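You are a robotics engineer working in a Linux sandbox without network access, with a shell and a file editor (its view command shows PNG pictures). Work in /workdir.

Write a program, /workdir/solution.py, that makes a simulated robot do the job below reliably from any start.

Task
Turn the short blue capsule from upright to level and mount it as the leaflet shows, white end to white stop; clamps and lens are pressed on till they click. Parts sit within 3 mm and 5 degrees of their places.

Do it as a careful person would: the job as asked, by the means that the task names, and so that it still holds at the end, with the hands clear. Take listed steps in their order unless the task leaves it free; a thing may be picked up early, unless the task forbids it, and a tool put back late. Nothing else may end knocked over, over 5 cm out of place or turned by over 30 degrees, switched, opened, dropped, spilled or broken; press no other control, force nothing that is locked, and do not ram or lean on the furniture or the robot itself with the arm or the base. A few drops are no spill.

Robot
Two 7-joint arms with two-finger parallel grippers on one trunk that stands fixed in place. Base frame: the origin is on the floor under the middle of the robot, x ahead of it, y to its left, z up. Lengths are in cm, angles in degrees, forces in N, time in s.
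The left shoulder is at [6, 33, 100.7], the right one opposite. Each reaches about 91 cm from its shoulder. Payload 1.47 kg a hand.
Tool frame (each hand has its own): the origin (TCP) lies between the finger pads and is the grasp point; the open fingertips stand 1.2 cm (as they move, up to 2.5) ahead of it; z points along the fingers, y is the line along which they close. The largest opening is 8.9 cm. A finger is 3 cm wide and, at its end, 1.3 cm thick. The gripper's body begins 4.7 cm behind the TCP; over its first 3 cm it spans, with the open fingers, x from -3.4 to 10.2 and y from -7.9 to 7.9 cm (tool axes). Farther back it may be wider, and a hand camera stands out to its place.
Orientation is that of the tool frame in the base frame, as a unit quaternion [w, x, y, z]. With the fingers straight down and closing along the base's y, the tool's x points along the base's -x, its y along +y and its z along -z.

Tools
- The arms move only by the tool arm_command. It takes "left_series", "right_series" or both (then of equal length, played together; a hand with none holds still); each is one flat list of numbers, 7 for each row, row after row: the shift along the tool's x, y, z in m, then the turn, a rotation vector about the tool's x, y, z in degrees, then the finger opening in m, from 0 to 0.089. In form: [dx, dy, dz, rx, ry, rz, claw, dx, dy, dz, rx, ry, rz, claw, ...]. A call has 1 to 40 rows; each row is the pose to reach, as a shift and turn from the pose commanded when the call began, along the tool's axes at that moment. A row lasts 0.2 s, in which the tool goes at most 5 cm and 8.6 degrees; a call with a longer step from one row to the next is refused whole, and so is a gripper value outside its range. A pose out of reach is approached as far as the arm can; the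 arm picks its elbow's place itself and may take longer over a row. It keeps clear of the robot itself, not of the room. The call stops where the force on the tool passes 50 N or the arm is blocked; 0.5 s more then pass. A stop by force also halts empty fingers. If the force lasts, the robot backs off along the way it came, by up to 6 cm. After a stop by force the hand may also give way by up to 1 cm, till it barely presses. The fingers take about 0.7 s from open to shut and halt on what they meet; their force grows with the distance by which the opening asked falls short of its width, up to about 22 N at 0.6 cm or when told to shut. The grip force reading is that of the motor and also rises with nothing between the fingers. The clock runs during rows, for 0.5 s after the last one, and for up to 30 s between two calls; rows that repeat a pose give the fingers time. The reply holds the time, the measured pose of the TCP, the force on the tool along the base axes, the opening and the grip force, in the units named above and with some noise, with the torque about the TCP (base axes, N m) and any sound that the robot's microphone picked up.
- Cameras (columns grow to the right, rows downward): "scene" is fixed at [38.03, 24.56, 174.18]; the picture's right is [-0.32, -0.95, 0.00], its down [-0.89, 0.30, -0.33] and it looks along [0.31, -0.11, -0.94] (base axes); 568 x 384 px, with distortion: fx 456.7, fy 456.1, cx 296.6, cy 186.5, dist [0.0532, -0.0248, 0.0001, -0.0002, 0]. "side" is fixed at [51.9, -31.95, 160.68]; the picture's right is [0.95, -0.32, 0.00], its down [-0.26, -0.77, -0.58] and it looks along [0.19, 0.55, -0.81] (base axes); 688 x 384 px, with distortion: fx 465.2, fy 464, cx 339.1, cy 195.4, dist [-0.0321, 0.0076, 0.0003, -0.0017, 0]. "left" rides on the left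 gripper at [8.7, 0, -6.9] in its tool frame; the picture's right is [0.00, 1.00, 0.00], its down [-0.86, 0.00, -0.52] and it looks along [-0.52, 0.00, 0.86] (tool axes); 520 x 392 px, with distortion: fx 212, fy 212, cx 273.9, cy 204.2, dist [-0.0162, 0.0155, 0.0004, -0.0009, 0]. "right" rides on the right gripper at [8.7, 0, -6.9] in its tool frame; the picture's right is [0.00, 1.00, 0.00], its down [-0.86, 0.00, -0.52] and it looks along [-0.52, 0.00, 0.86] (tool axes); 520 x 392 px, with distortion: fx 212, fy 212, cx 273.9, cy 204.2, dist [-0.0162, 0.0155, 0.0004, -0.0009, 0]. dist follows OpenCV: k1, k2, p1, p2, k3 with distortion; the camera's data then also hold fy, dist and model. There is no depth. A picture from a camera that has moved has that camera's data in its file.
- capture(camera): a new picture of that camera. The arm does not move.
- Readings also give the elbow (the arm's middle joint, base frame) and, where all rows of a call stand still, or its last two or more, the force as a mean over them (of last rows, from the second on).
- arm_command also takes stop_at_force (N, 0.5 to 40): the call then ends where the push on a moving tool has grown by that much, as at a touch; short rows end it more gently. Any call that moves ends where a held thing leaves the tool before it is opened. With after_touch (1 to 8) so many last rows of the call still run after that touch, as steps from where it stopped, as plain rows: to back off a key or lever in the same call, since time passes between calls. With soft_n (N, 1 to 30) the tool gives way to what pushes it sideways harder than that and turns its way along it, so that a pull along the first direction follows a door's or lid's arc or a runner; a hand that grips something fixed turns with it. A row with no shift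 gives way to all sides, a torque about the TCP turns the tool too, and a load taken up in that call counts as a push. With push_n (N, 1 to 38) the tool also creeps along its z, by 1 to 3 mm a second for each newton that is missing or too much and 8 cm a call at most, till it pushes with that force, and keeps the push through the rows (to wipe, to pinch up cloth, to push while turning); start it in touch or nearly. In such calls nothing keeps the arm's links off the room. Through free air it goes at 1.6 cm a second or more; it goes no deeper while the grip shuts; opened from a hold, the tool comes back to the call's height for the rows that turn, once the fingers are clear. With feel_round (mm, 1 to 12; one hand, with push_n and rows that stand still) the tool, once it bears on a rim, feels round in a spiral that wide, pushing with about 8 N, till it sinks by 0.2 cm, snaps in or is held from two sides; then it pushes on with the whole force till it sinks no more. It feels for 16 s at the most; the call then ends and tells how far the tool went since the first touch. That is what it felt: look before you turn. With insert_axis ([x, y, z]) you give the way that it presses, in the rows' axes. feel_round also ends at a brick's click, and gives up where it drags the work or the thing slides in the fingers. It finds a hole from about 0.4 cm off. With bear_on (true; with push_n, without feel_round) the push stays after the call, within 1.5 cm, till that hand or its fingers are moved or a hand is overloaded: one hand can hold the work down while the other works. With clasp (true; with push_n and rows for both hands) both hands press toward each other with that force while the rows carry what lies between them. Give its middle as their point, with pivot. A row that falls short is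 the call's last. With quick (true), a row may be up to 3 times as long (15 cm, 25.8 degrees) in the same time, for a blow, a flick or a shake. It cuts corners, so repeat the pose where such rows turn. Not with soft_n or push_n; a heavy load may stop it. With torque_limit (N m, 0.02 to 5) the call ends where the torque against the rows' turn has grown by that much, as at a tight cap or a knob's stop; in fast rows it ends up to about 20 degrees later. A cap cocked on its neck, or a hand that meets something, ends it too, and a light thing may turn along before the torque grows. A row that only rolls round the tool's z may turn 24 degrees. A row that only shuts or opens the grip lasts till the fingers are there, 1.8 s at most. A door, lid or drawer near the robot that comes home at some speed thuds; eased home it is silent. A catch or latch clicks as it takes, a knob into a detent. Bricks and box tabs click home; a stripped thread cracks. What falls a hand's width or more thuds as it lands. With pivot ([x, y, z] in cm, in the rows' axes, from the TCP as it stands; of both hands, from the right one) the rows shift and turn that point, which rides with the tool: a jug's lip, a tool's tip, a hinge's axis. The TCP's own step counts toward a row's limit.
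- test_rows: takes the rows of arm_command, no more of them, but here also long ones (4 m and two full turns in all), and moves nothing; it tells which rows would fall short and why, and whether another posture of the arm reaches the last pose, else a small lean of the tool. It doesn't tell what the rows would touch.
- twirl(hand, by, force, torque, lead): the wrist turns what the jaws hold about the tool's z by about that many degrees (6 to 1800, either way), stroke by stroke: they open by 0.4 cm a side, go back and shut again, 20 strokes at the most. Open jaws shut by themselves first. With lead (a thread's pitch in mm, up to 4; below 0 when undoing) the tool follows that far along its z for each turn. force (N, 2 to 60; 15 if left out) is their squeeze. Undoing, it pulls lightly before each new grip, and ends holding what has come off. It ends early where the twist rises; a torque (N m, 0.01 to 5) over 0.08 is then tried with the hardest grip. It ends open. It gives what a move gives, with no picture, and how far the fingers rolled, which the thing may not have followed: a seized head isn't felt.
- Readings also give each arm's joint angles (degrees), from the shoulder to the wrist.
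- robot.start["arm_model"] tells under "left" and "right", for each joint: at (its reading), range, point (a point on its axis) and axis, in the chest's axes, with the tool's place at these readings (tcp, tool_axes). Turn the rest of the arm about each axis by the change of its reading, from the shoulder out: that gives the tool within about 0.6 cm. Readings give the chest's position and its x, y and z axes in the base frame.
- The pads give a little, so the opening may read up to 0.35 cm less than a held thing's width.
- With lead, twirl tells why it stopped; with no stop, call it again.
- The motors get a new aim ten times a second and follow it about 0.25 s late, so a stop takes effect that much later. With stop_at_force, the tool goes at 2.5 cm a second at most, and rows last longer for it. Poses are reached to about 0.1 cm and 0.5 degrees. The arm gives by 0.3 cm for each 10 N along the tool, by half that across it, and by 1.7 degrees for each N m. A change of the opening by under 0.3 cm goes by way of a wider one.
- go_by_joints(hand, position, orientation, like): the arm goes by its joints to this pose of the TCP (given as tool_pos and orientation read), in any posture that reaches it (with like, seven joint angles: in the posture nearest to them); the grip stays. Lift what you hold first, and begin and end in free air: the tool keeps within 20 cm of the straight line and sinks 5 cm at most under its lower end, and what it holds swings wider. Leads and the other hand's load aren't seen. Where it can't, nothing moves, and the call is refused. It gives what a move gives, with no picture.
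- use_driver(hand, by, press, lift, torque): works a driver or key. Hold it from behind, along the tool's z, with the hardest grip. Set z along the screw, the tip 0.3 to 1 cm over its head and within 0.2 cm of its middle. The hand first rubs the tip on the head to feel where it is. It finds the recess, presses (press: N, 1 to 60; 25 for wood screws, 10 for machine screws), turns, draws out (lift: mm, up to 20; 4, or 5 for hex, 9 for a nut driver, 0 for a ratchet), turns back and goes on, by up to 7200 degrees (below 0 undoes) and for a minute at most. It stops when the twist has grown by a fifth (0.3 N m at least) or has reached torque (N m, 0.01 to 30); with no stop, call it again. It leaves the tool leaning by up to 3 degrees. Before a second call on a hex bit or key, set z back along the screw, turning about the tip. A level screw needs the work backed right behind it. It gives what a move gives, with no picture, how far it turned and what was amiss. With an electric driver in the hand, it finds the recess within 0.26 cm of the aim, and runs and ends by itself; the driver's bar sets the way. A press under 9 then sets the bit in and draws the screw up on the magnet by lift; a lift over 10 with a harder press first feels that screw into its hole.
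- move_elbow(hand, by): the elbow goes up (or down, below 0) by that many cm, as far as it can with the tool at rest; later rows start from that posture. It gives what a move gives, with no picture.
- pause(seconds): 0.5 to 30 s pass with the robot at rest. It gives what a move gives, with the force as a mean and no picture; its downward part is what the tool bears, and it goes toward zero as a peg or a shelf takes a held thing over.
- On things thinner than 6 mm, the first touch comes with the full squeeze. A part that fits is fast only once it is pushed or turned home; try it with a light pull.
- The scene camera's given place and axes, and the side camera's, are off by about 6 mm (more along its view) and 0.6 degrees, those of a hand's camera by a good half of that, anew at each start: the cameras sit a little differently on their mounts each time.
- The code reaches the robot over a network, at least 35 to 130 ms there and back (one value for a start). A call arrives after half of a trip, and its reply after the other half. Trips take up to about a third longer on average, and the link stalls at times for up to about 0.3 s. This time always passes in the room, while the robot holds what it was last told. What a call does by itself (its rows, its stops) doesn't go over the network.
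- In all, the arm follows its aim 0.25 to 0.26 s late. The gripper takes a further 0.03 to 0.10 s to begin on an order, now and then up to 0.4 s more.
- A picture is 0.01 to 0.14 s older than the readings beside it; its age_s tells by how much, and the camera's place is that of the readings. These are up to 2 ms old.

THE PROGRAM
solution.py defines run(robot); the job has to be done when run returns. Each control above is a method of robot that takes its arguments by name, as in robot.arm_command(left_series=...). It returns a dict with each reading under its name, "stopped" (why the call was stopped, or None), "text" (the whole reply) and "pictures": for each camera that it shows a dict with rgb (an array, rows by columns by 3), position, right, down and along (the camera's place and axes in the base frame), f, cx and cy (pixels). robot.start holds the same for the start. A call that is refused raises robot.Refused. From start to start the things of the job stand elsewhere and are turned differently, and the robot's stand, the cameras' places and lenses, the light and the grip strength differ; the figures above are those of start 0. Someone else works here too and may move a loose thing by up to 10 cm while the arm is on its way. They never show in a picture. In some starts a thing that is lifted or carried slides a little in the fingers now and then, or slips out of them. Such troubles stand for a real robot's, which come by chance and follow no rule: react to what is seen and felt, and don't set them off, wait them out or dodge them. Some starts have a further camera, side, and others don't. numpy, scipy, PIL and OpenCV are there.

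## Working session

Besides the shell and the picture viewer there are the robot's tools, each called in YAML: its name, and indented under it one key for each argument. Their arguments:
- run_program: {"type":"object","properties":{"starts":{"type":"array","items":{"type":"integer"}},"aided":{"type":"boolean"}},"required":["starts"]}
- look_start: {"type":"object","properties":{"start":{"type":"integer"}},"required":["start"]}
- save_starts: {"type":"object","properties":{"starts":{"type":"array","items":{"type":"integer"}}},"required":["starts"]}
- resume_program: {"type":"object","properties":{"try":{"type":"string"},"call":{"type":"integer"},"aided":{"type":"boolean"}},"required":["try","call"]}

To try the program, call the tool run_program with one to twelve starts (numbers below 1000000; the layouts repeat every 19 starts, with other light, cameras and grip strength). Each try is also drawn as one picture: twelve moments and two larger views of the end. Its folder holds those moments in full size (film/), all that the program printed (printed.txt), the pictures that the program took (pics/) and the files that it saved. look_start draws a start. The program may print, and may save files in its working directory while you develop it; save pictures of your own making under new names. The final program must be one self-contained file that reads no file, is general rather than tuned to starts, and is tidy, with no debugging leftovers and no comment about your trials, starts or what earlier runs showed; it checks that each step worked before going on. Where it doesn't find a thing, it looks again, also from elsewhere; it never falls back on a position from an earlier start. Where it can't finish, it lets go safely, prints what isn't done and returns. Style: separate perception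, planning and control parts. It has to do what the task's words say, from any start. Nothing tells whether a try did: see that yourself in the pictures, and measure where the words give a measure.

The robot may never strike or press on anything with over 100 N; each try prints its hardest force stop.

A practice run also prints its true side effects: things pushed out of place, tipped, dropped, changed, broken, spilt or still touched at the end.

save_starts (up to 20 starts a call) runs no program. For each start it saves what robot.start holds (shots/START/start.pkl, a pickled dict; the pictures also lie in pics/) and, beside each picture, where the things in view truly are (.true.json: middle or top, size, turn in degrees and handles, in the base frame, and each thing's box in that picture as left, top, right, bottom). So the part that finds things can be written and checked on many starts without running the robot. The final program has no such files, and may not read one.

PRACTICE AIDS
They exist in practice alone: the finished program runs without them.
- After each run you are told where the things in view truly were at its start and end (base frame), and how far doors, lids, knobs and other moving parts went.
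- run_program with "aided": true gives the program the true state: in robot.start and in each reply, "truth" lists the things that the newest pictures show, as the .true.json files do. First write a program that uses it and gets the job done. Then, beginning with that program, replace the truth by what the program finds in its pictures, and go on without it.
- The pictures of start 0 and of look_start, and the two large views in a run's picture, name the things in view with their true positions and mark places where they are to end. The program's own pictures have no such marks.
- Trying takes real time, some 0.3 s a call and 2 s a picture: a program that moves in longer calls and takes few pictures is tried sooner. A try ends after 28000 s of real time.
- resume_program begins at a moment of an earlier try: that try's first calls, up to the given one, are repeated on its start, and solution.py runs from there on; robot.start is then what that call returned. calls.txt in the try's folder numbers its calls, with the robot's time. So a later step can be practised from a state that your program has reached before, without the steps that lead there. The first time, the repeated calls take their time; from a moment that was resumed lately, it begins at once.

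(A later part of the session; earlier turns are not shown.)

```bash
cd /workdir/dev; cat p20_view.py
```

```text
# ======================================================================
# Perception: one picture
# ======================================================================

class View:
    """One picture with its camera model; pose is that of the camera in the base frame."""

    def __init__(self, picture):
        axes = np.array([picture["right"], picture["down"], picture["along"]], float).T
        self.pose = pose(picture["position"], Rotation.from_matrix(axes).as_matrix())
        self.focal = np.array([picture["f"], picture.get("fy", picture["f"])])
        self.centre = np.array([picture["cx"], picture["cy"]])
        self.lens = np.array(picture.get("dist", [0] * 5), float)
        self.rgb = np.asarray(picture["rgb"])[..., :3].astype(np.float32)
        self.size = np.array(self.rgb.shape[1::-1])
        self.arms = np.zeros((0, 4))    # balls that cover the robot
        self.tool = None                # the pose of the tool that the camera rides on
        self.own = []                   # (shape, pose) of that hand's fingers, palm and load

    @property
    def eye(self):
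        return self.pose[:3, 3]

    def project(self, points):
        """Pixels of points given in the camera's frame."""
        x, y = (points[..., k] / np.maximum(points[..., 2], 0.01) for k in (0, 1))
        k1, k2, p1, p2, k3 = self.lens
        r2 = np.minimum(x * x + y * y, 3.0)
        radial = 1 + r2 * (k1 + r2 * (k2 + r2 * k3))
        u = x * radial + 2 * p1 * x * y + p2 * (r2 + 2 * x * x)
        v = y * radial + 2 * p2 * x * y + p1 * (r2 + 2 * y * y)
        return np.stack([u, v], -1) * self.focal + self.centre

    def pixels(self, points):
        return self.project(apply(inverse(self.pose), points))

    def inside(self, pixels, border=3):
        return ((pixels > border) & (pixels < self.size - 1 - border)).all(-1)

    def at(self, image, pixels):
        """The image's values at these pixels; its border stands for all beyond it."""
        spots = np.clip(pixels + 0.5, 0, self.size - 1).astype(np.int32)
        return image[spots[..., 1], spots[..., 0]]

    def uncovered(self, things=()):
        """A mask of the pixels that show neither the robot nor the given (shape, pose) pairs."""
        mask = np.zeros(self.rgb.shape[:2], np.uint8)
        mask[1:-1, 1:-1] = 1
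        centres = apply(inverse(self.pose), self.arms[:, :3])
        for centre, radius in zip(centres, self.arms[:, 3]):
            if centre[2] > 2 * radius:
                spot = np.clip(self.project(centre), -5e3, 5e3).astype(int).tolist()
                cv2.circle(mask, spot, int(radius * self.focal[0] / centre[2]), 0, -1)
        for shape, p in [*self.own, *things]:
            for solid in shape.solids:
                corners = apply(inverse(self.pose) @ p, solid.corners)
                corners = corners[corners[:, 2] > 0.5]
                if len(corners) > 2 and (solid.look != PLAIN or len(shape.solids) < 12):
                    outline = cv2.convexHull(self.project(corners).astype(np.int32))
                    cv2.fillConvexPoly(mask, outline, 0)
                    cv2.polylines(mask, [outline], True, 0, 5)
        return mask.astype(np.float32)

    def bench_colour(self):
        spots = self.pixels(grid(np.arange(53, 84, 1.5), np.arange(-45, 46, 1.5), [BENCH]))
        spots = spots[self.at(self.uncovered(), spots) > 0]
        samples = self.at(self.rgb, spots) if len(spots) > 20 else self.rgb.reshape(-1, 3)
        return np.median(samples, axis=0) + 1

    def colours(self):
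        """For each look, how much each pixel has it, from 0 to 1."""
        red, green, blue = np.moveaxis(self.rgb / self.bench_colour, 2, 0)
        level = (red + green + blue) / 3
        bluish = ramp((blue - np.maximum(red, green)) / (blue + 0.15), 0.12, 0.28)
        orange = ramp((red - blue) / (red + 0.15), 0.33, 0.5) * ramp(red / (green + 0.01), 1.1, 1.25)
        size = int(6 * self.focal[0] / max(self.eye[2] - BENCH, 15)) | 1
        ground = cv2.morphologyEx(cv2.blur(level, (3, 3)), cv2.MORPH_CLOSE, np.ones((size, size)))
        dark = ramp(level / (np.clip(ground, 0.55, 1.25)), 0.75, 0.55) * (1 - bluish) * (1 - orange)
        return {PLAIN: 1 - np.maximum.reduce([dark, bluish, orange]), DARK: dark, BLUE: bluish,
                ORANGE: orange}

    def channels(self):
        """For each look, a picture that is low inside things of that look.

        Lenses blur in linear light, so edges are located there.
        """
        red, green, blue = np.moveaxis((self.rgb / self.bench_colour) ** 2.2 * 0.6, 2, 0)
        grey = (red + green + blue) / 3
        return {PLAIN: grey, DARK: grey, BLUE: (red + green - blue) / 2, ORANGE: blue - red / 2}

    def find_edges(self, pixels, normals, looks, reach):
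        """Search along each outward normal; gives the offset of the edge and its contrast."""
        steps = np.arange(-reach - 1.5, reach + 1.51, 0.5)
        tangents = normals[:, ::-1] * [1, -1]
        spots = (pixels[:, None, None] + steps[None, :, None, None] * normals[:, None, None]
                 + np.array([-1.0, 0, 1])[None, None, :, None] * tangents[:, None, None])
        spots = np.moveaxis(spots, -1, 0)[::-1]

        def sample(look, rows):
            image = self.channels[look]
            return ndimage.map_coordinates(image, spots[:, rows], order=1, mode="nearest").mean(2)

        level = sample(PLAIN, slice(None))
        profiles = level.copy()
        for look in (BLUE, ORANGE):
            profiles[looks == look] = sample(look, looks == look)
        slope = ndimage.gaussian_filter1d(profiles, 1.3, axis=1, order=1, mode="nearest") * 2
        slope = np.where((looks == PLAIN)[:, None], np.abs(slope), slope)
        contrast = slope / (ndimage.gaussian_filter1d(level, 2, axis=1, mode="nearest") + 0.04)
        peaks = np.zeros(slope.shape, bool)
        peaks[:, 2:-2] = (slope[:, 2:-2] > slope[:, 1:-3]) & (slope[:, 2:-2] >= slope[:, 3:-1])
        merit = np.sqrt(np.clip(contrast - 0.025, 0, 0.6)) * np.exp(-(steps / reach) ** 2) * peaks
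        best = np.clip(merit.argmax(1), 1, len(steps) - 2)
        rows = np.arange(len(pixels))
        before, at, after = (slope[rows, best + k] for k in (-1, 0, 1))
        fine = np.clip((after - before) / np.maximum(2 * (2 * at - before - after), 1e-9), -1, 1)
        return steps[best] + fine * 0.5, np.where(merit.max(1) > 0, contrast[rows, best], 0.0)


def likeness(view, shape, p, offsets, mask):
    """How well the picture's colours match the shape at pose p, moved by each offset.

    1 is a perfect match and 0 none at all.
    """
    x, y, z = apply(inverse(p), view.eye - offsets.mean(0))
    azimuth, elevation = np.round(np.arctan2((y, z), (x, np.hypot(x, y))) / 0.2) * 0.2
    distance = 1.5 ** np.round(np.log(np.linalg.norm((x, y, z))) / np.log(1.5))
    direction = rotations("z", azimuth) @ rotations("y", -elevation)[:, 0]
    moves = (offsets @ view.pose[:3, :3])[:, None].astype(np.float32)
    total, share = np.zeros(len(offsets)), np.zeros(len(offsets))
    for look, points in shape.probes(tuple(direction * distance)):
        spots = view.project(apply(inverse(view.pose) @ p, points).astype(np.float32) + moves)
        seen = view.at(mask, spots)
        values = view.at(view.colours[shape.look if look is None else look], spots)
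        count = seen.sum(1)
        mean = (values * seen).sum(1) / np.maximum(count, 1e-6)
        if look == shape.look:
            total, share = total + mean, count / len(points)
        elif look is None:
            total -= np.where(count > 0.2 * len(points), mean, 0.5)
        else:
            total += 0.2 * (mean - (1 if look == PLAIN else 0.3)) * count / len(points)
    return total * ramp(share, 0.15, 0.6)


def search(view, shape, rests, yaws, area, mask, step=0.6):
    """The best (likeness, pose) of a shape that rests on the bench with its anchor in the area."""
    best, evidence = (0.0, None), cv2.blur(view.colours[shape.look], (3, 3)) * mask
    for rest in rests:
        anchor = apply(rest, shape.anchor)
        spots = np.stack(np.meshgrid(*(np.arange(*span, step) for span in area),
                                     BENCH + anchor[2]), -1).reshape(-1, 3)
        spots = spots[view.at(evidence, view.pixels(spots)) > 0.4]
        cell = max(0.2 * (view.eye[2] - BENCH), 4.0)
        cells, index = np.unique(np.floor(spots[:, :2] / cell), axis=0, return_inverse=True)
        for k, yaw in itertools.product(range(len(cells)), yaws):
            offsets, p = spots[index.ravel() == k], turn("z", yaw) @ shift(*-anchor) @ rest
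            scores = likeness(view, shape, p, offsets, mask)
            if scores.max() > best[0]:
                best = (scores.max(), pose(offsets[scores.argmax()]) @ p)
    return best


def polish(view, shape, p, mask):
    """Shift and turn a pose on the bench, in small steps, to where its likeness is best."""
    best = (0.0, p)
    steps = np.array([-2, -1, 0, 1, 2])
    for step, angle in ((0.4, 3.0), (0.2, 1.5)):
        centre, offsets = pose(best[1][:3, 3]), grid(steps * step, steps * step, [0])
        for start in [centre @ turn("z", k * angle) @ inverse(centre) @ best[1] for k in steps]:
            scores = likeness(view, shape, start, offsets, mask)
            if scores.max() > best[0]:
                best = (scores.max(), pose(offsets[scores.argmax()]) @ start)
    return best


def white_end_first(view, shape, p, mask):
    """Pose p or the same end for end, whichever has the white mark where the picture is lighter."""
    mark, level = shape.solids[0].surface(0.3)[0], view.rgb[..., :2].mean(2) / view.bench_colour[1]
    choices, whiteness = (p, p @ turn("z", 180)), []
    for choice in choices:
        shown = mark[~shape.hides(mark, apply(inverse(choice), view.eye), -0.02)]
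        spots = view.pixels(apply(choice, shown))
        seen = view.at(mask, spots)
        whiteness.append(((view.at(level, spots) * seen).sum() + 0.7 * 5) / (seen.sum() + 5))
    return choices[int(whiteness[1] > whiteness[0] + 0.05)]


def find_leaflet(view):
    """The best (score, pose) of a printed sheet that is lighter than what lies round it."""
    level, mask = cv2.blur(view.rgb.mean(2), (3, 3)) + 1, view.uncovered()
    printed = cv2.dilate(view.colours[BLUE], np.ones((9, 9))) * mask
    along, up = np.arange(-19, 20, 1.9), np.arange(3, 29, 3.5)
    inside, outside = (
        np.r_[grid(along, [0], [inset]), grid((inset - 21, 21 - inset), [0], up),
              grid(along[::4], [0], [30.5 - inset])] for inset in (1.1, -1.3))
    face = grid(np.arange(-16, 18, 4), [0], np.arange(4, 27, 4))
    spots = grid(np.arange(70, 110, 1.0), np.arange(-45, 46, 1.5), [BENCH])

    def pixels(points, yaw):
        return view.pixels(spots[:, None] + apply(turn("z", yaw) @ LEAFLET.stands[0], points))

    spots = spots[view.at(printed, pixels(face, -90)).mean(1) > 0.05]
    best = (0.0, None)
    for yaw in LEAFLET.yaws if len(spots) else ():
        inner, outer = pixels(inside, yaw), pixels(outside, yaw)
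        lighter = ramp(view.at(level, inner) / view.at(level, outer), 1.04, 1.2)
        scores = np.where(view.at(mask, inner) * view.at(mask, outer) > 0, lighter, 0.25).mean(1)
        scores *= ramp(view.at(printed, pixels(face, yaw)).mean(1), 0, 0.12)
        if scores.max() > best[0]:
            best = (scores.max(), pose(spots[scores.argmax()]) @ turn("z", yaw) @ LEAFLET.stands[0])
    return best


def fit_edges(view, shape, start, frame, spread, reach, blockers=(), outline_only=False):
    """Move a shape from start till its edges lie on those of the picture.

    It moves along and about the axes of frame, by about as much as the six spreads allow.
    Reach is how many pixels its edges may be off at first. Gives the pose, and the share
    of its edges that the picture bears out.
    """
    to_camera, local = inverse(view.pose) @ frame, inverse(frame) @ start
    twist, stiffness = np.zeros(6), 1 / np.square(spread)
    reaches = [r for r in (16, 14, 12, 10, 8, 7, 6, 5, 4, 3) if r <= reach] + [2.5, 2, 1.5, 1.5]
    for k, reach in enumerate(reaches):
        placed = to_camera @ from_twist(twist) @ local
        eye = inverse(placed)[:3, 3]
        if k % 2 == 0:
            shown, outline = shape.edges_from(eye)
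            points = shape.points[shown]
            outward = shape.outward(shown, eye)
            free = outline & ~shape.behind(points + 0.12 * outward, eye)
            keep = view.inside(view.project(apply(placed, points))) & (free | (not outline_only))
            for other, p in blockers:
                theirs = apply(inverse(p) @ view.pose @ placed, points)
                keep &= ~other.hides(theirs, apply(inverse(p), view.eye), 0.12)
            looks = shape.edge_looks[shown]
            looks = np.where(outline & (free | (looks != DARK)), looks, PLAIN)[keep]
            points, outward, tangents = points[keep], outward[keep], shape.tangents[shown[keep]]
            main = (outline & (shape.edge_looks[shown] != PLAIN))[keep]
            if len(points) < 12:
                return start, 0.0
        pixels = view.project(apply(placed, points))
        normals = unit(view.project(apply(placed, points + 0.01 * tangents)) - pixels)
        normals = normals[:, ::-1] * [1, -1]
        away = view.project(apply(placed, points + 0.01 * outward)) - pixels
        normals *= np.where((normals * away).sum(1, keepdims=True) < 0, -1, 1)
        offsets, contrast = view.find_edges(pixels, normals, looks, reach)
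        weights = ramp(contrast, 0, 0.15) / (1 + (3 * offsets / reach) ** 2) / reach
        slopes = np.array([
            ((view.project(apply(to_camera @ from_twist(twist + nudge) @ local, points)) - pixels)
             * normals).sum(1) * 1e3 for nudge in np.eye(6) * 1e-3])
        twist += np.linalg.solve((slopes * weights) @ slopes.T + np.diag(stiffness),
                                 slopes @ (weights * offsets) - stiffness * twist)
    borne_out = (np.abs(offsets) < 1.0) & (contrast > 0.05)
    return frame @ from_twist(twist) @ local, borne_out[main].sum() / max(main.sum(), 12)
```

```bash
cd /workdir/dev; cat p30_scene.py p40_arm.py
```

```text
# ======================================================================
# Perception: the bench and the hand
# ======================================================================

def fit_mount(view, opening):
    """How a hand's camera is off its nominal place, from the fingers' outline: (twist, support)."""
    fits = [fit_edges(view, finger_shape(opening), pose(view.pose[:3, :3] @ offset) @ view.tool,
                      view.pose, [0.4] * 3 + [0.3] * 3, 10, view.own[1:2], outline_only=True)
            for offset in grid((-0.5, 0, 0.5), (-0.4, 0, 0.4), [0])]
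    tool, support = max(fits, key=lambda fit: fit[1])
    return to_twist(inverse(tool @ CAMERA) @ view.pose), support


def between_pads(grip, grasp):
    """The pose in the tool frame that a part takes from grip as the pads close on it."""
    x, _, z, _, swing, _ = to_twist(grip @ grasp.tool)
    return from_twist([x, 0, z, 0, swing, 0]) @ inverse(grasp.tool)


def fit_grip(view, kind, grip, opening):
    """The pose of a held part in the tool frame, and its support.

    Between the pads a part can only slide along them and swing about the closing line.
    """
    pads = view.tool @ shift(z=fingertip(opening) - 1)
    fits = []
    for nudge in [np.zeros(3), *grid((-0.5, 0, 0.5), (0, 0.6), (-12, 0, 12))]:
        start = pads @ from_twist([nudge[0], 0, nudge[1], 0, nudge[2], 0]) @ inverse(pads)
        fits.append(fit_edges(view, kind.shape, start @ view.tool @ grip, pads,
                              (0.3, 0.04, 0.2, 0.5, 3, 0.5), 7, view.own[:2]))
        if fits[0][1] > 0.65:
            break
    found, support = max(fits, key=lambda fit: fit[1])
    return inverse(view.tool) @ found, support


class Bench:
    """What is known of the things on the bench, kept up to date from pictures."""

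    def __init__(self):
        self.leaflet, self.bracket = Thing(LEAFLET), Thing(BRACKET)
        self.parts = [Thing(CAPSULE), Thing(CLAMP), Thing(CLAMP), Thing(LENS)]
        self.things = [self.leaflet, self.bracket, *self.parts]
        self.assembly = BRACKET.shape

    def loose(self, kind=None):
        return [p for p in self.parts if p.seat is None and kind in (None, p.kind)]

    def free_seats(self, kind):
        return [seat for seat in kind.seats if not any(p.seat is seat for p in self.parts)]

    def shape(self, thing):
        return self.assembly if thing is self.bracket else thing.kind.shape

    def placed(self, but=()):
        """(shape, pose) of all that stands on the bench at a known place."""
        return [(self.shape(t), t.pose) for t in self.things
                if t.pose is not None and t.seat is None and t not in but]

    def set_seat(self, part, seat):
        """Count a part as mounted; from then on it is found as a piece of the bracket."""
        part.seat, part.pose = seat, None
        solids = BRACKET.shape.solids + [solid.moved(p.seat) for p in self.parts
                                         if p.seat is not None for solid in p.kind.shape.solids]
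        self.assembly = Shape(solids, BLUE, (-2, 0, 4)) if len(self.loose()) < 4 else BRACKET.shape

    def detect(self, view, thing, mask, area=WORK_AREA, fallen=False):
        """The best (likeness, pose) of a thing by its colours."""
        kind, shape = thing.kind, self.shape(thing)
        rests = kind.stands + kind.falls * fallen
        _, p = search(view, shape, rests, kind.yaws, area, mask, 1.0 if shape.look == BLUE else 0.6)
        if p is None:
            return 0.0, None
        if kind is CAPSULE:     # which way the small stud faces only shows in finer steps
            area = [(c - 1.3, c + 1.3) for c in apply(p, shape.anchor)[:2]]
            finer = search(view, shape, rests, kind.yaws, area, mask, 0.25)[1]
            p = p if finer is None else finer
        if kind.white_end:
            p = white_end_first(view, shape, p, mask)
        return polish(view, shape, p, mask)

    def survey(self, views, wanted, fallen=False):
        """Look for the wanted things all over the bench; one that isn't seen loses its pose."""
        if self.leaflet.pose is None:
            score, p = max((find_leaflet(view) for view in views), key=lambda found: found[0])
            self.leaflet.pose = p if score > 0.5 else None
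        done = [t for t in self.things if t not in wanted]
        for thing in wanted:
            others = self.placed(but=[t for t in self.things if t not in done])
            found = [self.detect(view, thing, view.uncovered(others), fallen=fallen) for view in views]
            score, p = max(found, key=lambda f: f[0])
            done.append(thing)
            if score < 0.55:
                thing.pose, thing.seen_close = None, False
            elif not (thing.seen_close and self.same(thing, p, 2.8, 60)):
                thing.pose, thing.seen_close = p, False

    def align(self, view):
        """Shift a fixed camera so that it shows the bracket where a hand's camera measured it."""
        mask = view.uncovered()
        offsets = grid(np.arange(-3, 3.1, 0.25), np.arange(-3, 3.1, 0.25), [0])
        scores = likeness(view, self.assembly, self.bracket.pose, offsets, mask)
        if scores.max() > 0.55:
            view.pose = pose(-offsets[scores.argmax()]) @ view.pose

    @staticmethod
    def same(thing, p, distance, angle):
        return thing.pose is not None and any(
            near(thing.pose @ s, p, distance, angle) for s in thing.kind.symmetries)

    def refine(self, view, thing, start, play):
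        """Fit a thing's edges in a close picture, from a pose that is off by about play."""
        shape, others = self.shape(thing), self.placed(but=[thing, self.leaflet])
        centre = apply(start, shape.corners.mean(0))
        reach = np.clip(2 + 1.5 * play * view.focal[0] / np.linalg.norm(centre - view.eye), 3, 12)
        spread = (play, play, 0.1, 0.3, 0.3, 8 * play if thing.kind is not LENS else 0.01)
        p, support = fit_edges(view, shape, start, pose(centre), spread, reach, view.own + others)
        x, y, _, _, _, yaw = to_twist(pose(-centre) @ p @ inverse(start) @ pose(centre))
        return pose(centre + (x, y, 0)) @ turn("z", yaw) @ pose(-centre) @ start, support

    def measure(self, view, thing, radius=13.0, fallen=False):
        """Find a thing in a close picture within radius of where it was; tells whether it did."""
        shape = self.shape(thing)
        mask = view.uncovered(self.placed(but=[thing, self.leaflet]))
        score, p = polish(view, shape, thing.pose, mask) if thing.seen_close else (0.0, None)
        for reach in (4.0, radius):
            if score < 0.75:
                middle = apply(thing.pose, shape.anchor)[:2]
                area = [(c - reach, c + reach) for c in middle]
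                score, p = max((score, p), self.detect(view, thing, mask, area, fallen),
                               key=lambda found: found[0])
        if score < 0.55:
            return False
        p, support = self.refine(view, thing, p, 0.4)
        if support > 0.45:
            thing.pose, thing.seen_close = p, True
        return support > 0.45

    def measure_neighbours(self, view, thing):
        """Measure the other loose parts that a close picture shows near a thing."""
        for other in self.loose():
            if other is not thing and other.pose is not None and gap(other.pose, thing.pose)[0] < 18:
                if view.inside(view.pixels(apply(other.pose, other.kind.shape.corners)), 15).all():
                    self.measure(view, other, 4.0)

    def confirm(self, view, thing, play=0.3):
        """Correct a thing's pose slightly from a close picture; tells whether it is still there."""
        p, support = self.refine(view, thing, thing.pose, play)
        if support > 0.4:
            thing.pose = p
        return support > 0.4


# ======================================================================
# Planning: the arm
# ======================================================================

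class Arm:
    """The kinematics of one arm, from the shoulder out: z, y, z, y, z, y, z joints."""

    UPPER = np.array([5.25, 0, 29.3])
    FORE = np.array([-7.75, 0, 34.25])
    WRIST = np.array([-7.6, 0, 24.68])
    FLANGE = np.diag([-1.0, -1, 1])

    def __init__(self, hand, start):
        model = start.get("arm_model", {}).get(hand)
        self.side = 1 if hand == "left" else -1
        self.signs = np.array([-self.side, 1] * 3 + [-self.side])
        self.shoulder = np.array([6.0, 33.0 * self.side, 100.7])
        self.limits = np.array([(-175, 175), (-116, 118), (-175, 175), (-3, 181), (-175, 175),
                                (-95, 178), (-175, 175)], float)
        if model:
            self.shoulder = np.add(start["chest position"], model["point"][1])
            self.limits = np.array(model["range"], float)

    def frames(self, joints):
        """Elbow, wrist, forearm axes, tool position and tool axes, for rows of joint angles."""
        q = np.radians(np.asarray(joints, float) * self.signs)
        r = [rotations(axis, q[..., k]) for k, axis in enumerate("zyzyzyz")]
        upper = r[0] @ r[1] @ r[2]
        fore = upper @ r[3]
        hand = fore @ r[4] @ r[5]
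        elbow = self.shoulder + upper @ self.UPPER
        wrist = elbow + fore @ self.FORE
        return elbow, wrist, fore, wrist + hand @ self.WRIST, hand @ r[6] @ self.FLANGE

    def tool(self, joints):
        return pose(*self.frames(joints)[3:])

    def balls(self, joints):
        """Balls (x, y, z, radius) round the upper arm and the forearm, for rows of angles."""
        elbow, wrist, fore = self.frames(joints)[:3]
        bend = elbow + fore @ (self.FORE * (1, 0, 0))
        centres = ([self.shoulder + (elbow - self.shoulder) * k for k in (0.3, 0.65, 1)]
                   + [bend + (wrist - bend) * k + fore[..., 1] * bulge * self.side
                      for k, bulge in zip(np.linspace(0, 1, 6), (0, 0, 4, 7, 6, 2))])
        centres = np.stack(centres, -2)
        radii = np.broadcast_to([7.5, 7.5, 8, 7, 6.5, 6.5, 6, 6, 7], centres.shape[:-1])
        return np.concatenate([centres, radii[..., None]], -1)

    def postures(self, tool):
        """Joint angles that put the tool at this pose, for steps of the last joint's angle."""
        q7 = np.radians(np.arange(-174, 175, 2.0))
        hand = tool[:3, :3] @ self.FLANGE @ rotations("z", -q7)
        span = tool[:3, 3] - hand @ self.WRIST - self.shoulder
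        a, b = np.linalg.norm(self.UPPER), np.linalg.norm(self.FORE)
        bend = ((span ** 2).sum(1) - a * a - b * b) / (2 * a * b)
        q7, hand, span, bend = (v[np.abs(bend) < 1] for v in (q7, hand, span, bend))
        q4 = np.arctan2(*self.UPPER[::2]) - np.arctan2(*self.FORE[::2]) + np.arccos(bend)
        in_fore = rotations("y", -q4) @ self.UPPER + self.FORE
        in_hand = np.einsum("nji,nj->ni", hand, span)
        slope = in_fore[:, 2] / np.hypot(in_hand[:, 0], in_hand[:, 2])
        q7, hand, q4, in_fore, in_hand, slope = (
            v[np.abs(slope) < 1] for v in (q7, hand, q4, in_fore, in_hand, slope))
        found = []
        for branch in BOTH:
            q6 = branch * np.arccos(slope) - np.arctan2(in_hand[:, 0], in_hand[:, 2])
            turned = np.einsum("nij,nj->ni", rotations("y", q6), in_hand)
            q5 = np.arctan2(in_fore[:, 1], in_fore[:, 0]) - np.arctan2(turned[:, 1], turned[:, 0])
            upper = hand @ rotations("y", -q6) @ rotations("z", -q5) @ rotations("y", -q4)
            for s in BOTH:
                q1 = np.arctan2(s * upper[:, 1, 2], s * upper[:, 0, 2])
                q2 = s * np.arccos(np.clip(upper[:, 2, 2], -1, 1))
                q3 = np.arctan2(s * upper[:, 2, 1], -s * upper[:, 2, 0])
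                found.append(np.stack([q1, q2, q3, q4, q5, q6, q7], 1))
        joints = (np.degrees(np.concatenate(found)) * self.signs + 180) % 360 - 180
        return joints[self.slack(joints).min(1) > 4]

    def track(self, joints, tool):
        """Rows of postures, changed as little as a nearby tool pose needs; and what they miss by."""
        nudges = np.r_[np.zeros((1, 7)), np.eye(7) * 0.01]
        for _ in range(4):
            position, axes = self.frames(joints[:, None] + nudges)[3:]
            twist = np.cross(axes, tool[:3, :3], axis=-2).sum(-1) * 15
            errors = np.concatenate([tool[:3, 3] - position, twist], -1)
            slopes = (errors[:, :1] - errors[:, 1:]) / 0.01
            steps = np.linalg.solve(slopes.swapaxes(1, 2) @ slopes + np.eye(6) * 1e-3,
                                    errors[:, 0, :, None])
            joints = joints + np.clip(slopes @ steps, -15, 15)[..., 0]
        return joints, np.linalg.norm(errors[:, 0], axis=1)

    def slack(self, joints):
        return np.minimum(joints - self.limits[:, 0], self.limits[:, 1] - joints)

    def strain(self, joints):
        """How awkward postures are: near a limit, stretched out, twisted or bent back."""
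        return ((ramp(self.slack(joints), 25, 0) ** 2).sum(-1) * 2
                + ramp(joints[..., 3], 65, 30) ** 2 * 5 + ramp(joints[..., 5], -50, -80) * 2
                + (joints[..., 2] / 45) ** 2 + (joints[..., 4] / 130) ** 2)
```

```bash
cd /workdir/dev; cat p45_plan.py p50_rig.py
```

```text
# ======================================================================
# Planning: grasps, routes and paths
# ======================================================================

BACK = 6.0          # the straight way in to a grasp and out of it
HEADROOM = 10.5     # over the bench, for whatever travels
PARKED = np.array([-45.0, -15, 0, 115, 0, 80, 0])     # either arm, swung out of the way


def moved_balls(balls, position, axes):
    """Balls given in the tool frame, for rows of tool positions and axes."""
    centres = position[:, None] + np.einsum("nij,kj->nki", axes, balls[:, :3])
    return np.concatenate([centres, np.broadcast_to(balls[:, 3:], centres.shape[:2] + (1,))], -1)


class Obstacles:
    """The bench top, the robot's mast and other arm, and a box round each solid."""

    def __init__(self, placed, other_arm):
        boxes = [(p @ pose(solid.centre), solid.half_size) for shape, p in placed
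                 for solid in shape.solids] + [(shift(-2, 0, 120), (9, 7, 50))]
        self.centres = np.array([frame[:3, 3] for frame, _ in boxes])
        self.axes = np.array([frame[:3, :3] for frame, _ in boxes])
        self.halves = np.array([half for _, half in boxes])
        self.other_arm = other_arm

    def clearance(self, balls, bench=True):
        """For each row of balls, how far they keep from everything."""
        centres, radii = balls[..., :3], balls[..., 3]
        low, high = centres.min((0, 1)) - 12, centres.max((0, 1)) + 12
        size = np.linalg.norm(self.halves, axis=1, keepdims=True)
        least = centres[..., 2] - BENCH if bench else np.full(radii.shape, 99.0)
        for k in np.flatnonzero(((self.centres + size > low) & (self.centres - size < high)).all(1)):
            outside = np.maximum(np.abs((centres - self.centres[k]) @ self.axes[k]) - self.halves[k], 0)
            least = np.minimum(least, np.sqrt((outside ** 2).sum(-1)))
        for ball in self.other_arm:
            if ((ball[:3] + ball[3] > low) & (ball[:3] - ball[3] < high)).all():
                least = np.minimum(least, np.linalg.norm(centres - ball[:3], axis=-1) - ball[3] - 2)
        return (least - radii).min(1)


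@dataclass
class Stop:
    """Where and how a hand takes or leaves a part."""
    hand: str
    grasp: Grasp
    part: np.ndarray        # the part's pose there
    above: np.ndarray       # the tool over it, high enough to travel with the part
    clear: np.ndarray       # the empty tool, drawn back and high enough to travel
    joints: dict            # a posture for each of these two
    cost: float


@dataclass
class Route:
    thing: Thing
    take: Stop
    leave: Stop
    seat: np.ndarray = None     # None where the part is only set down, for a new grasp


class Planner:
    """Chooses hands, grasps, postures and paths that reach and touch nothing."""

    def __init__(self, start, bench):
        self.arms = {hand: Arm(hand, start) for hand in HANDS}
        self.bench = bench

    def cover(self, hand, joints):
        """Balls that cover an arm and its hand."""
        arm, joints = self.arms[hand], np.array([joints], float)
        balls = np.concatenate(hand_balls(WIDE_OPEN))
        return np.r_[arm.balls(joints)[0], moved_balls(balls, *arm.frames(joints)[3:])[0]]

    @staticmethod
    def lowest(tool):
        """The height of the lowest point of a hand."""
        balls = np.r_[hand_balls(WIDE_OPEN)[1], hand_balls(4.0)[0]]
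        return (apply(tool, balls[:, :3])[:, 2] - balls[:, 3]).min()

    def obstacles(self, hand, but=(), other_joints=PARKED, berth=0):
        balls, placed = self.cover(other_hand(hand), other_joints), self.bench.placed(but)
        for part in self.bench.loose() if berth else ():
            if part.pose is not None:
                corners = apply(part.pose, part.kind.shape.corners)
                spans = zip(corners.min(0) - (berth, berth, 0), corners.max(0) + (berth, berth, 0))
                placed.append((Shape([Solid(grid(*spans))], grain=10), np.eye(4)))
        return Obstacles(placed, balls[balls[:, 3] > 1])

    def follow(self, hand, tool, further, obstacles):
        """The easiest posture for a tool pose, and on from it to further ones: (cost, postures).

        None if the arm has no such postures that touch nothing.
        """
        arm, body = self.arms[hand], hand_balls(WIDE_OPEN)[1][:-4]
        postures = arm.postures(tool)
        postures = postures[np.argsort(arm.strain(postures))[:75:5]]
        if not len(postures):
            return None
        tracks = [arm.track(postures, other) for other in further]
        runs = np.stack([postures] + [joints for joints, _ in tracks], 1)
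        every = runs.reshape(-1, 7)
        links, own = arm.balls(every), moved_balls(body, *arm.frames(every)[3:])
        apart = np.linalg.norm(links[:, :, None, :3] - own[:, None, :, :3], axis=-1)
        good = (apart - links[:, :, None, 3] - own[:, None, :, 3]).min((1, 2)) > 0
        good &= (obstacles.clearance(links) > 1.5) & (arm.slack(every).min(1) > 3)
        good = np.all([*good.reshape(runs.shape[:2]).T, *(miss < 0.3 for _, miss in tracks)], 0)
        swing = np.abs(runs - runs[:, :1]).max((1, 2))
        costs = np.where(good, arm.strain(runs).max(1) + ramp(swing, 30, 60) * 3, np.inf)
        return (costs.min(), runs[costs.argmin()]) if good.any() else None

    @staticmethod
    def room(grasp, tools, obstacles):
        """How far the hand's body, and its fingers, keep from things on the way through tools."""
        fingers, body = hand_balls(grasp.opening)
        way = np.concatenate([np.linspace(a[:3, 3], b[:3, 3], 4) for a, b in zip(tools, tools[1:])])
        axes = np.broadcast_to(tools[0][:3, :3], (len(way), 3, 3))
        return [obstacles.clearance(moved_balls(balls, way, axes)).min()
                for balls in (body, np.r_[fingers, hand_balls(grasp.width)[0]])]

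    def fits(self, hand, grasp, thing, part):
        """Whether there is still room for a grasp, now that its part is known better."""
        contact = part @ grasp.tool
        tools = (contact @ shift(z=-BACK), contact)
        return min(self.room(grasp, tools, self.obstacles(hand, [thing]))) > -0.05

    def stop(self, hand, kind, grasp, part, obstacles):
        """The Stop for this grasp on a part at this pose, or None if the arm can't make it."""
        contact, heights = part @ grasp.tool, apply(part, kind.shape.corners)[:, 2]
        back = contact @ shift(z=-BACK)
        if contact[2, 2] > 0.05:
            return None
        clear = shift(z=max(max(BENCH + HEADROOM, heights.max() + 2) - self.lowest(back), 0)) @ back
        above = shift(z=max(BENCH + HEADROOM - heights.min(), kind.hover + 3)) @ contact
        wide, tight = self.room(grasp, (above, contact, back, clear), obstacles)
        if wide < 0.4 or tight < 0.08:
            return None
        found = self.follow(hand, contact, (above, clear), obstacles)
        if found is None:
            return None
        cost = found[0] + 2 * ramp(wide, 2, 0.4) + ramp(tight, 0.4, 0.08)
        return Stop(hand, grasp, part, above, clear, dict(above=found[1][1], clear=found[1][2]), cost)

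    def best_stop(self, hand, kind, grasp, parts, obstacles):
        stops = [self.stop(hand, kind, grasp, part @ s, obstacles)
                 for part in parts for s in kind.symmetries]
        return min(filter(None, stops), key=lambda stop: stop.cost, default=None)

    def stops(self, kind, part, but=()):
        """The best Stop for each hand and grasp that serve a part at this pose."""
        found = {}
        for hand in HANDS:
            obstacles = self.obstacles(hand, but)
            for grasp in kind.grasps:
                found[hand, grasp] = self.best_stop(hand, kind, grasp, [part], obstacles)
        return {key: stop for key, stop in found.items() if stop}

    def route(self, kind, shunned):
        """The best way to bring a loose part of this kind to a seat, or at least nearer to one.

        Shunned counts how often each (hand, grasp) has failed.
        """
        def price(stop):
            return stop.cost + (stop.grasp.cost + 2 * shunned.get((stop.hand, stop.grasp), 0)) / 2

        takes = [(thing, stop) for thing in self.bench.loose(kind) if thing.pose is not None
                 for stop in self.stops(kind, thing.pose, [thing]).values()]
        leaves = [(seat, stop) for seat in self.bench.free_seats(kind)
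                  for stop in self.stops(kind, self.bench.bracket.pose @ seat).values()]
        if not takes or not leaves:
            raise Trouble(f"no grasp reaches the {kind.name if leaves else 'bracket'}")
        options = [(price(take) + price(leave), Route(thing, take, leave, seat))
                   for thing, take in takes for seat, leave in leaves
                   if take.hand == leave.hand and take.grasp is leave.grasp]
        direct = min((cost for cost, _ in options), default=np.inf)
        thing = min(takes, key=lambda take: price(take[1]))[0]
        takes = sorted((stop for t, stop in takes if t is thing), key=price)[:4]
        leaves = sorted((stop for _, stop in leaves), key=price)[:4]
        floor = price(takes[0]) + price(leaves[0]) + 4
        obstacles = {hand: self.obstacles(hand, [thing]) for hand in HANDS}

        def link(stops, spot):
            pairs = [(stop, self.best_stop(stop.hand, kind, stop.grasp, [spot], obstacles[stop.hand]))
                     for stop in stops]
            return min(((price(a) + b.cost, a, b) for a, b in pairs if b),
                       key=lambda pair: pair[0], default=None)

        for spot in self.resting_places(thing) if direct > floor + 1 else ():
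            first = link(takes, spot)
            second = first and link(leaves, spot)
            if second:
                options.append((first[0] + second[0] + 4, Route(thing, first[1], first[2])))
                if options[-1][0] < floor + 2.5:
                    break
        for _, route in sorted(options, key=lambda option: option[0])[:12]:
            if self.paths(route.take.hand, PARKED, route.take.joints["clear"]):
                return route
        raise Trouble(f"no way leads from the {kind.name} to its seat")

    def resting_places(self, thing):
        """Poses on free parts of the bench to set a part down at, the handiest first."""
        kind = thing.kind
        size = np.ptp(kind.shape.corners, axis=0).max() / 2
        spots = grid(np.arange(55.0 + size / 2, 72, 3), np.arange(-33, 34, 3), [BENCH + 3])
        others = Obstacles(self.bench.placed([thing]), ())
        balls = np.c_[spots, np.zeros(len(spots))][:, None]
        room = others.clearance(balls, bench=False) - size
        order = np.argsort((spots[:, 0] - 55) / 4 + np.abs(spots[:, 1]) / 6 + 4 * ramp(room, 8, 2))
        chosen = []
        for k in order[room[order] > 2]:
            if len(chosen) < 6 and all(np.linalg.norm(spots[k] - spot) > 7 for spot in chosen):
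                chosen.append(spots[k])
        rest = shift(z=2.22) if kind is CAPSULE else np.eye(4)
        yaws = range(0, 360 // len(kind.symmetries), 30)
        return [shift(x, y, BENCH) @ turn("z", yaw) @ rest for x, y, _ in chosen for yaw in yaws]

    def lookout(self, target, distance, swing=0.0):
        """A (hand, tool pose, posture) from which a hand's camera has a good view of target."""
        options = []
        for hand in HANDS:
            obstacles = self.obstacles(hand)
            x, y, _ = target - self.arms[hand].shoulder
            for aside, lean, roll in itertools.product((0, 25, -25), (25, 10), (0, 180)):
                # The target is to show above the fingers, 17 degrees off the tool's z.
                heading = np.degrees(np.arctan2(y, x)) + aside + swing
                tool = (pose(target) @ turn("z", heading) @ turn("y", -lean - 17) @ DOWN
                        @ turn("z", roll) @ shift(z=-distance) @ turn("y", 17) @ pose(-CAMERA[:3, 3]))
                balls = moved_balls(np.concatenate(hand_balls(WIDE_OPEN)), tool[None, :3, 3],
                                    tool[None, :3, :3])
                found = obstacles.clearance(balls)[0] > 5 and self.follow(hand, tool, (), obstacles)
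                if found:
                    cost = found[0] + abs(aside) / 30 + (25 - lean) / 20 + abs(y) / 30
                    options.append((cost, hand, tool, found[1][0]))
        if not options:
            raise Trouble("no hand can get a view of the bench there")
        return min(options, key=lambda option: option[0])[1:]

    def paths(self, hand, start, goal, load=np.zeros((0, 4)), other_joints=PARKED):
        """Paths from start to goal, the best first, each as the postures to pass on the way.

        Load is balls round a held part. Loose parts get a wide berth: they may be moved.
        """
        arm = self.arms[hand]
        obstacles = self.obstacles(hand, other_joints=other_joints, berth=9)
        fingers, body = hand_balls(WIDE_OPEN)
        balls = np.r_[fingers[::3], body, load]

        def clearances(joints):
            tool = moved_balls(balls, *arm.frames(joints)[3:])
            return obstacles.clearance(np.concatenate([tool, arm.balls(joints)], 1))

        nodes = [np.array(start, float), np.array(goal, float)]
        ends = clearances(np.array(nodes))
        for joints in nodes[:2]:
            raised, tool = joints, arm.tool(joints)
            inward = unit((arm.shoulder - tool[:3, 3]) * (1, 1, 0))
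            for rise in (8, 18):
                raised = arm.track(raised[None], pose(inward * rise / 2 + (0, 0, rise)) @ tool)[0][0]
                nodes.append(raised)
            nodes.append(np.r_[joints[0] + joints[2], -20, 0, 100, 0, 80, joints[6]])
        nodes[2:] = [node for node in nodes[2:] if arm.slack(node).min() > 2]

        @functools.lru_cache(maxsize=None)
        def length(a, b):
            """Of the leg between two nodes; it counts more the closer it comes to things."""
            steps = int(np.abs(nodes[b] - nodes[a]).max() / 4) + 3
            room, part = clearances(np.linspace(nodes[a], nodes[b], steps)), np.linspace(0, 1, steps)
            wanted = np.minimum(ends[0] - 0.5 + 6 * part if a == 0 else 4, 4)
            wanted = np.minimum(ends[1] - 0.5 + 6 * (1 - part) if b == 1 else 4, wanted)
            short = max((wanted - room).max(), 0)
            if (room < np.minimum(wanted, 1.5)).any():
                return np.inf
            return 30 + np.linalg.norm(nodes[b] - nodes[a]) + 150 * short

        ways = [(0, *between, 1) for count in range(4)
                for between in itertools.permutations(range(2, len(nodes)), count)]
        lengths = [sum(map(length, way, way[1:])) for way in ways]
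        return [[nodes[k] for k in ways[n][1:]] for n in np.argsort(lengths) if lengths[n] < np.inf]
# ======================================================================
# Control: the robot's calls
# ======================================================================

class Rig:
    """The robot's moves and readings, in terms of poses."""

    def __init__(self, robot):
        self.robot, self.readings = robot, dict(robot.start)
        self.aims = {hand: self.tool(hand) for hand in HANDS}      # the poses last commanded
        self.claws = dict.fromkeys(HANDS, WIDE_OPEN)
        self.clicked = False

    def tool(self, hand):
        w, x, y, z = self.readings[f"{hand}_orientation"]
        return pose(self.readings[f"{hand}_tool_pos"], Rotation.from_quat([x, y, z, w]).as_matrix())

    def joints(self, hand):
        return np.array(self.readings[f"{hand}_joint angles"], float)

    def width(self, hand):
        return self.readings[f"{hand}_gripper_width"]

    def call(self, hand, aim, control, /, **arguments):
        """Make a call that ends at aim if all goes well; gives why it was stopped, or None."""
        reply = control(**arguments)
        self.readings.update(reply)
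        self.clicked |= any(word in str(reply.get("heard")) for word in ("snap", "click"))
        arrived = not reply["stopped"] and near(aim, self.tool(hand), 0.35, 1.5)
        self.aims[hand] = aim if arrived else self.tool(hand)
        return reply["stopped"]

    def play(self, hand, twists, **options):
        """Rows of twists from the pose last commanded."""
        rows = [[*twist[:3] / 100, *twist[3:], self.claws[hand] / 100] for twist in twists]
        options[f"{hand}_series"] = np.ravel(rows).tolist()
        aim = self.aims[hand] @ from_twist(twists[-1])
        return self.call(hand, aim, self.robot.arm_command, **options)

    def move(self, hand, target, step=2.0, **options):
        """Go straight to a pose, by about step in each row, and come to rest there."""
        twist = to_twist(inverse(self.aims[hand]) @ target)
        rows = max(np.linalg.norm(twist[:3]) / step, np.linalg.norm(twist[3:]) / 4)
        parts = np.linspace(0, np.pi, min(int(rows), 36) + 3)[1:]
        return self.play(hand, np.outer([*(1 - np.cos(parts)) / 2, 1], twist), **options)

    def rise(self, hand, height):
        """Shift the tool up a little, whatever it bears on."""
        self.move(hand, shift(z=height) @ self.aims[hand], 0.3)

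    def grip(self, hand, opening):
        self.claws[hand] = opening
        self.play(hand, np.zeros((1, 6)))

    def push(self, hand, force, rows=10, **options):
        """Push straight down with a force; the push stays on."""
        down = (-self.aims[hand][2, :3]).tolist()
        stopped = self.play(hand, np.zeros((rows, 6)), push_n=force, insert_axis=down, **options)
        self.aims[hand] = self.tool(hand)
        return stopped

    def upward_force(self, hand):
        """The mean force on the tool at rest, along the base's z."""
        self.play(hand, np.zeros((4, 6)))
        return self.readings.get(f"{hand}_mean force", self.readings[f"{hand}_wrist_force"])[2]

    def swing(self, hand, arm, goal):
        """Go to a posture along a straight line in the joints, in short legs."""
        start = self.joints(hand)
        legs = int((np.abs(goal - start) / ([45] * 6 + [110])).max()) + 1
        for joints in np.linspace(start, goal, legs + 1)[1:]:
            tool = arm.tool(joints)
            x, y, z, w = Rotation.from_matrix(tool[:3, :3]).as_quat().tolist()
            stopped = self.call(hand, tool, self.robot.go_by_joints, hand=hand,
                                position=tool[:3, 3].tolist(), orientation=[w, x, y, z],
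                                like=joints.tolist())
            if stopped:
                return stopped
        return None

    def picture(self, camera):
        return self.robot.capture(camera=camera)["pictures"][camera]
```

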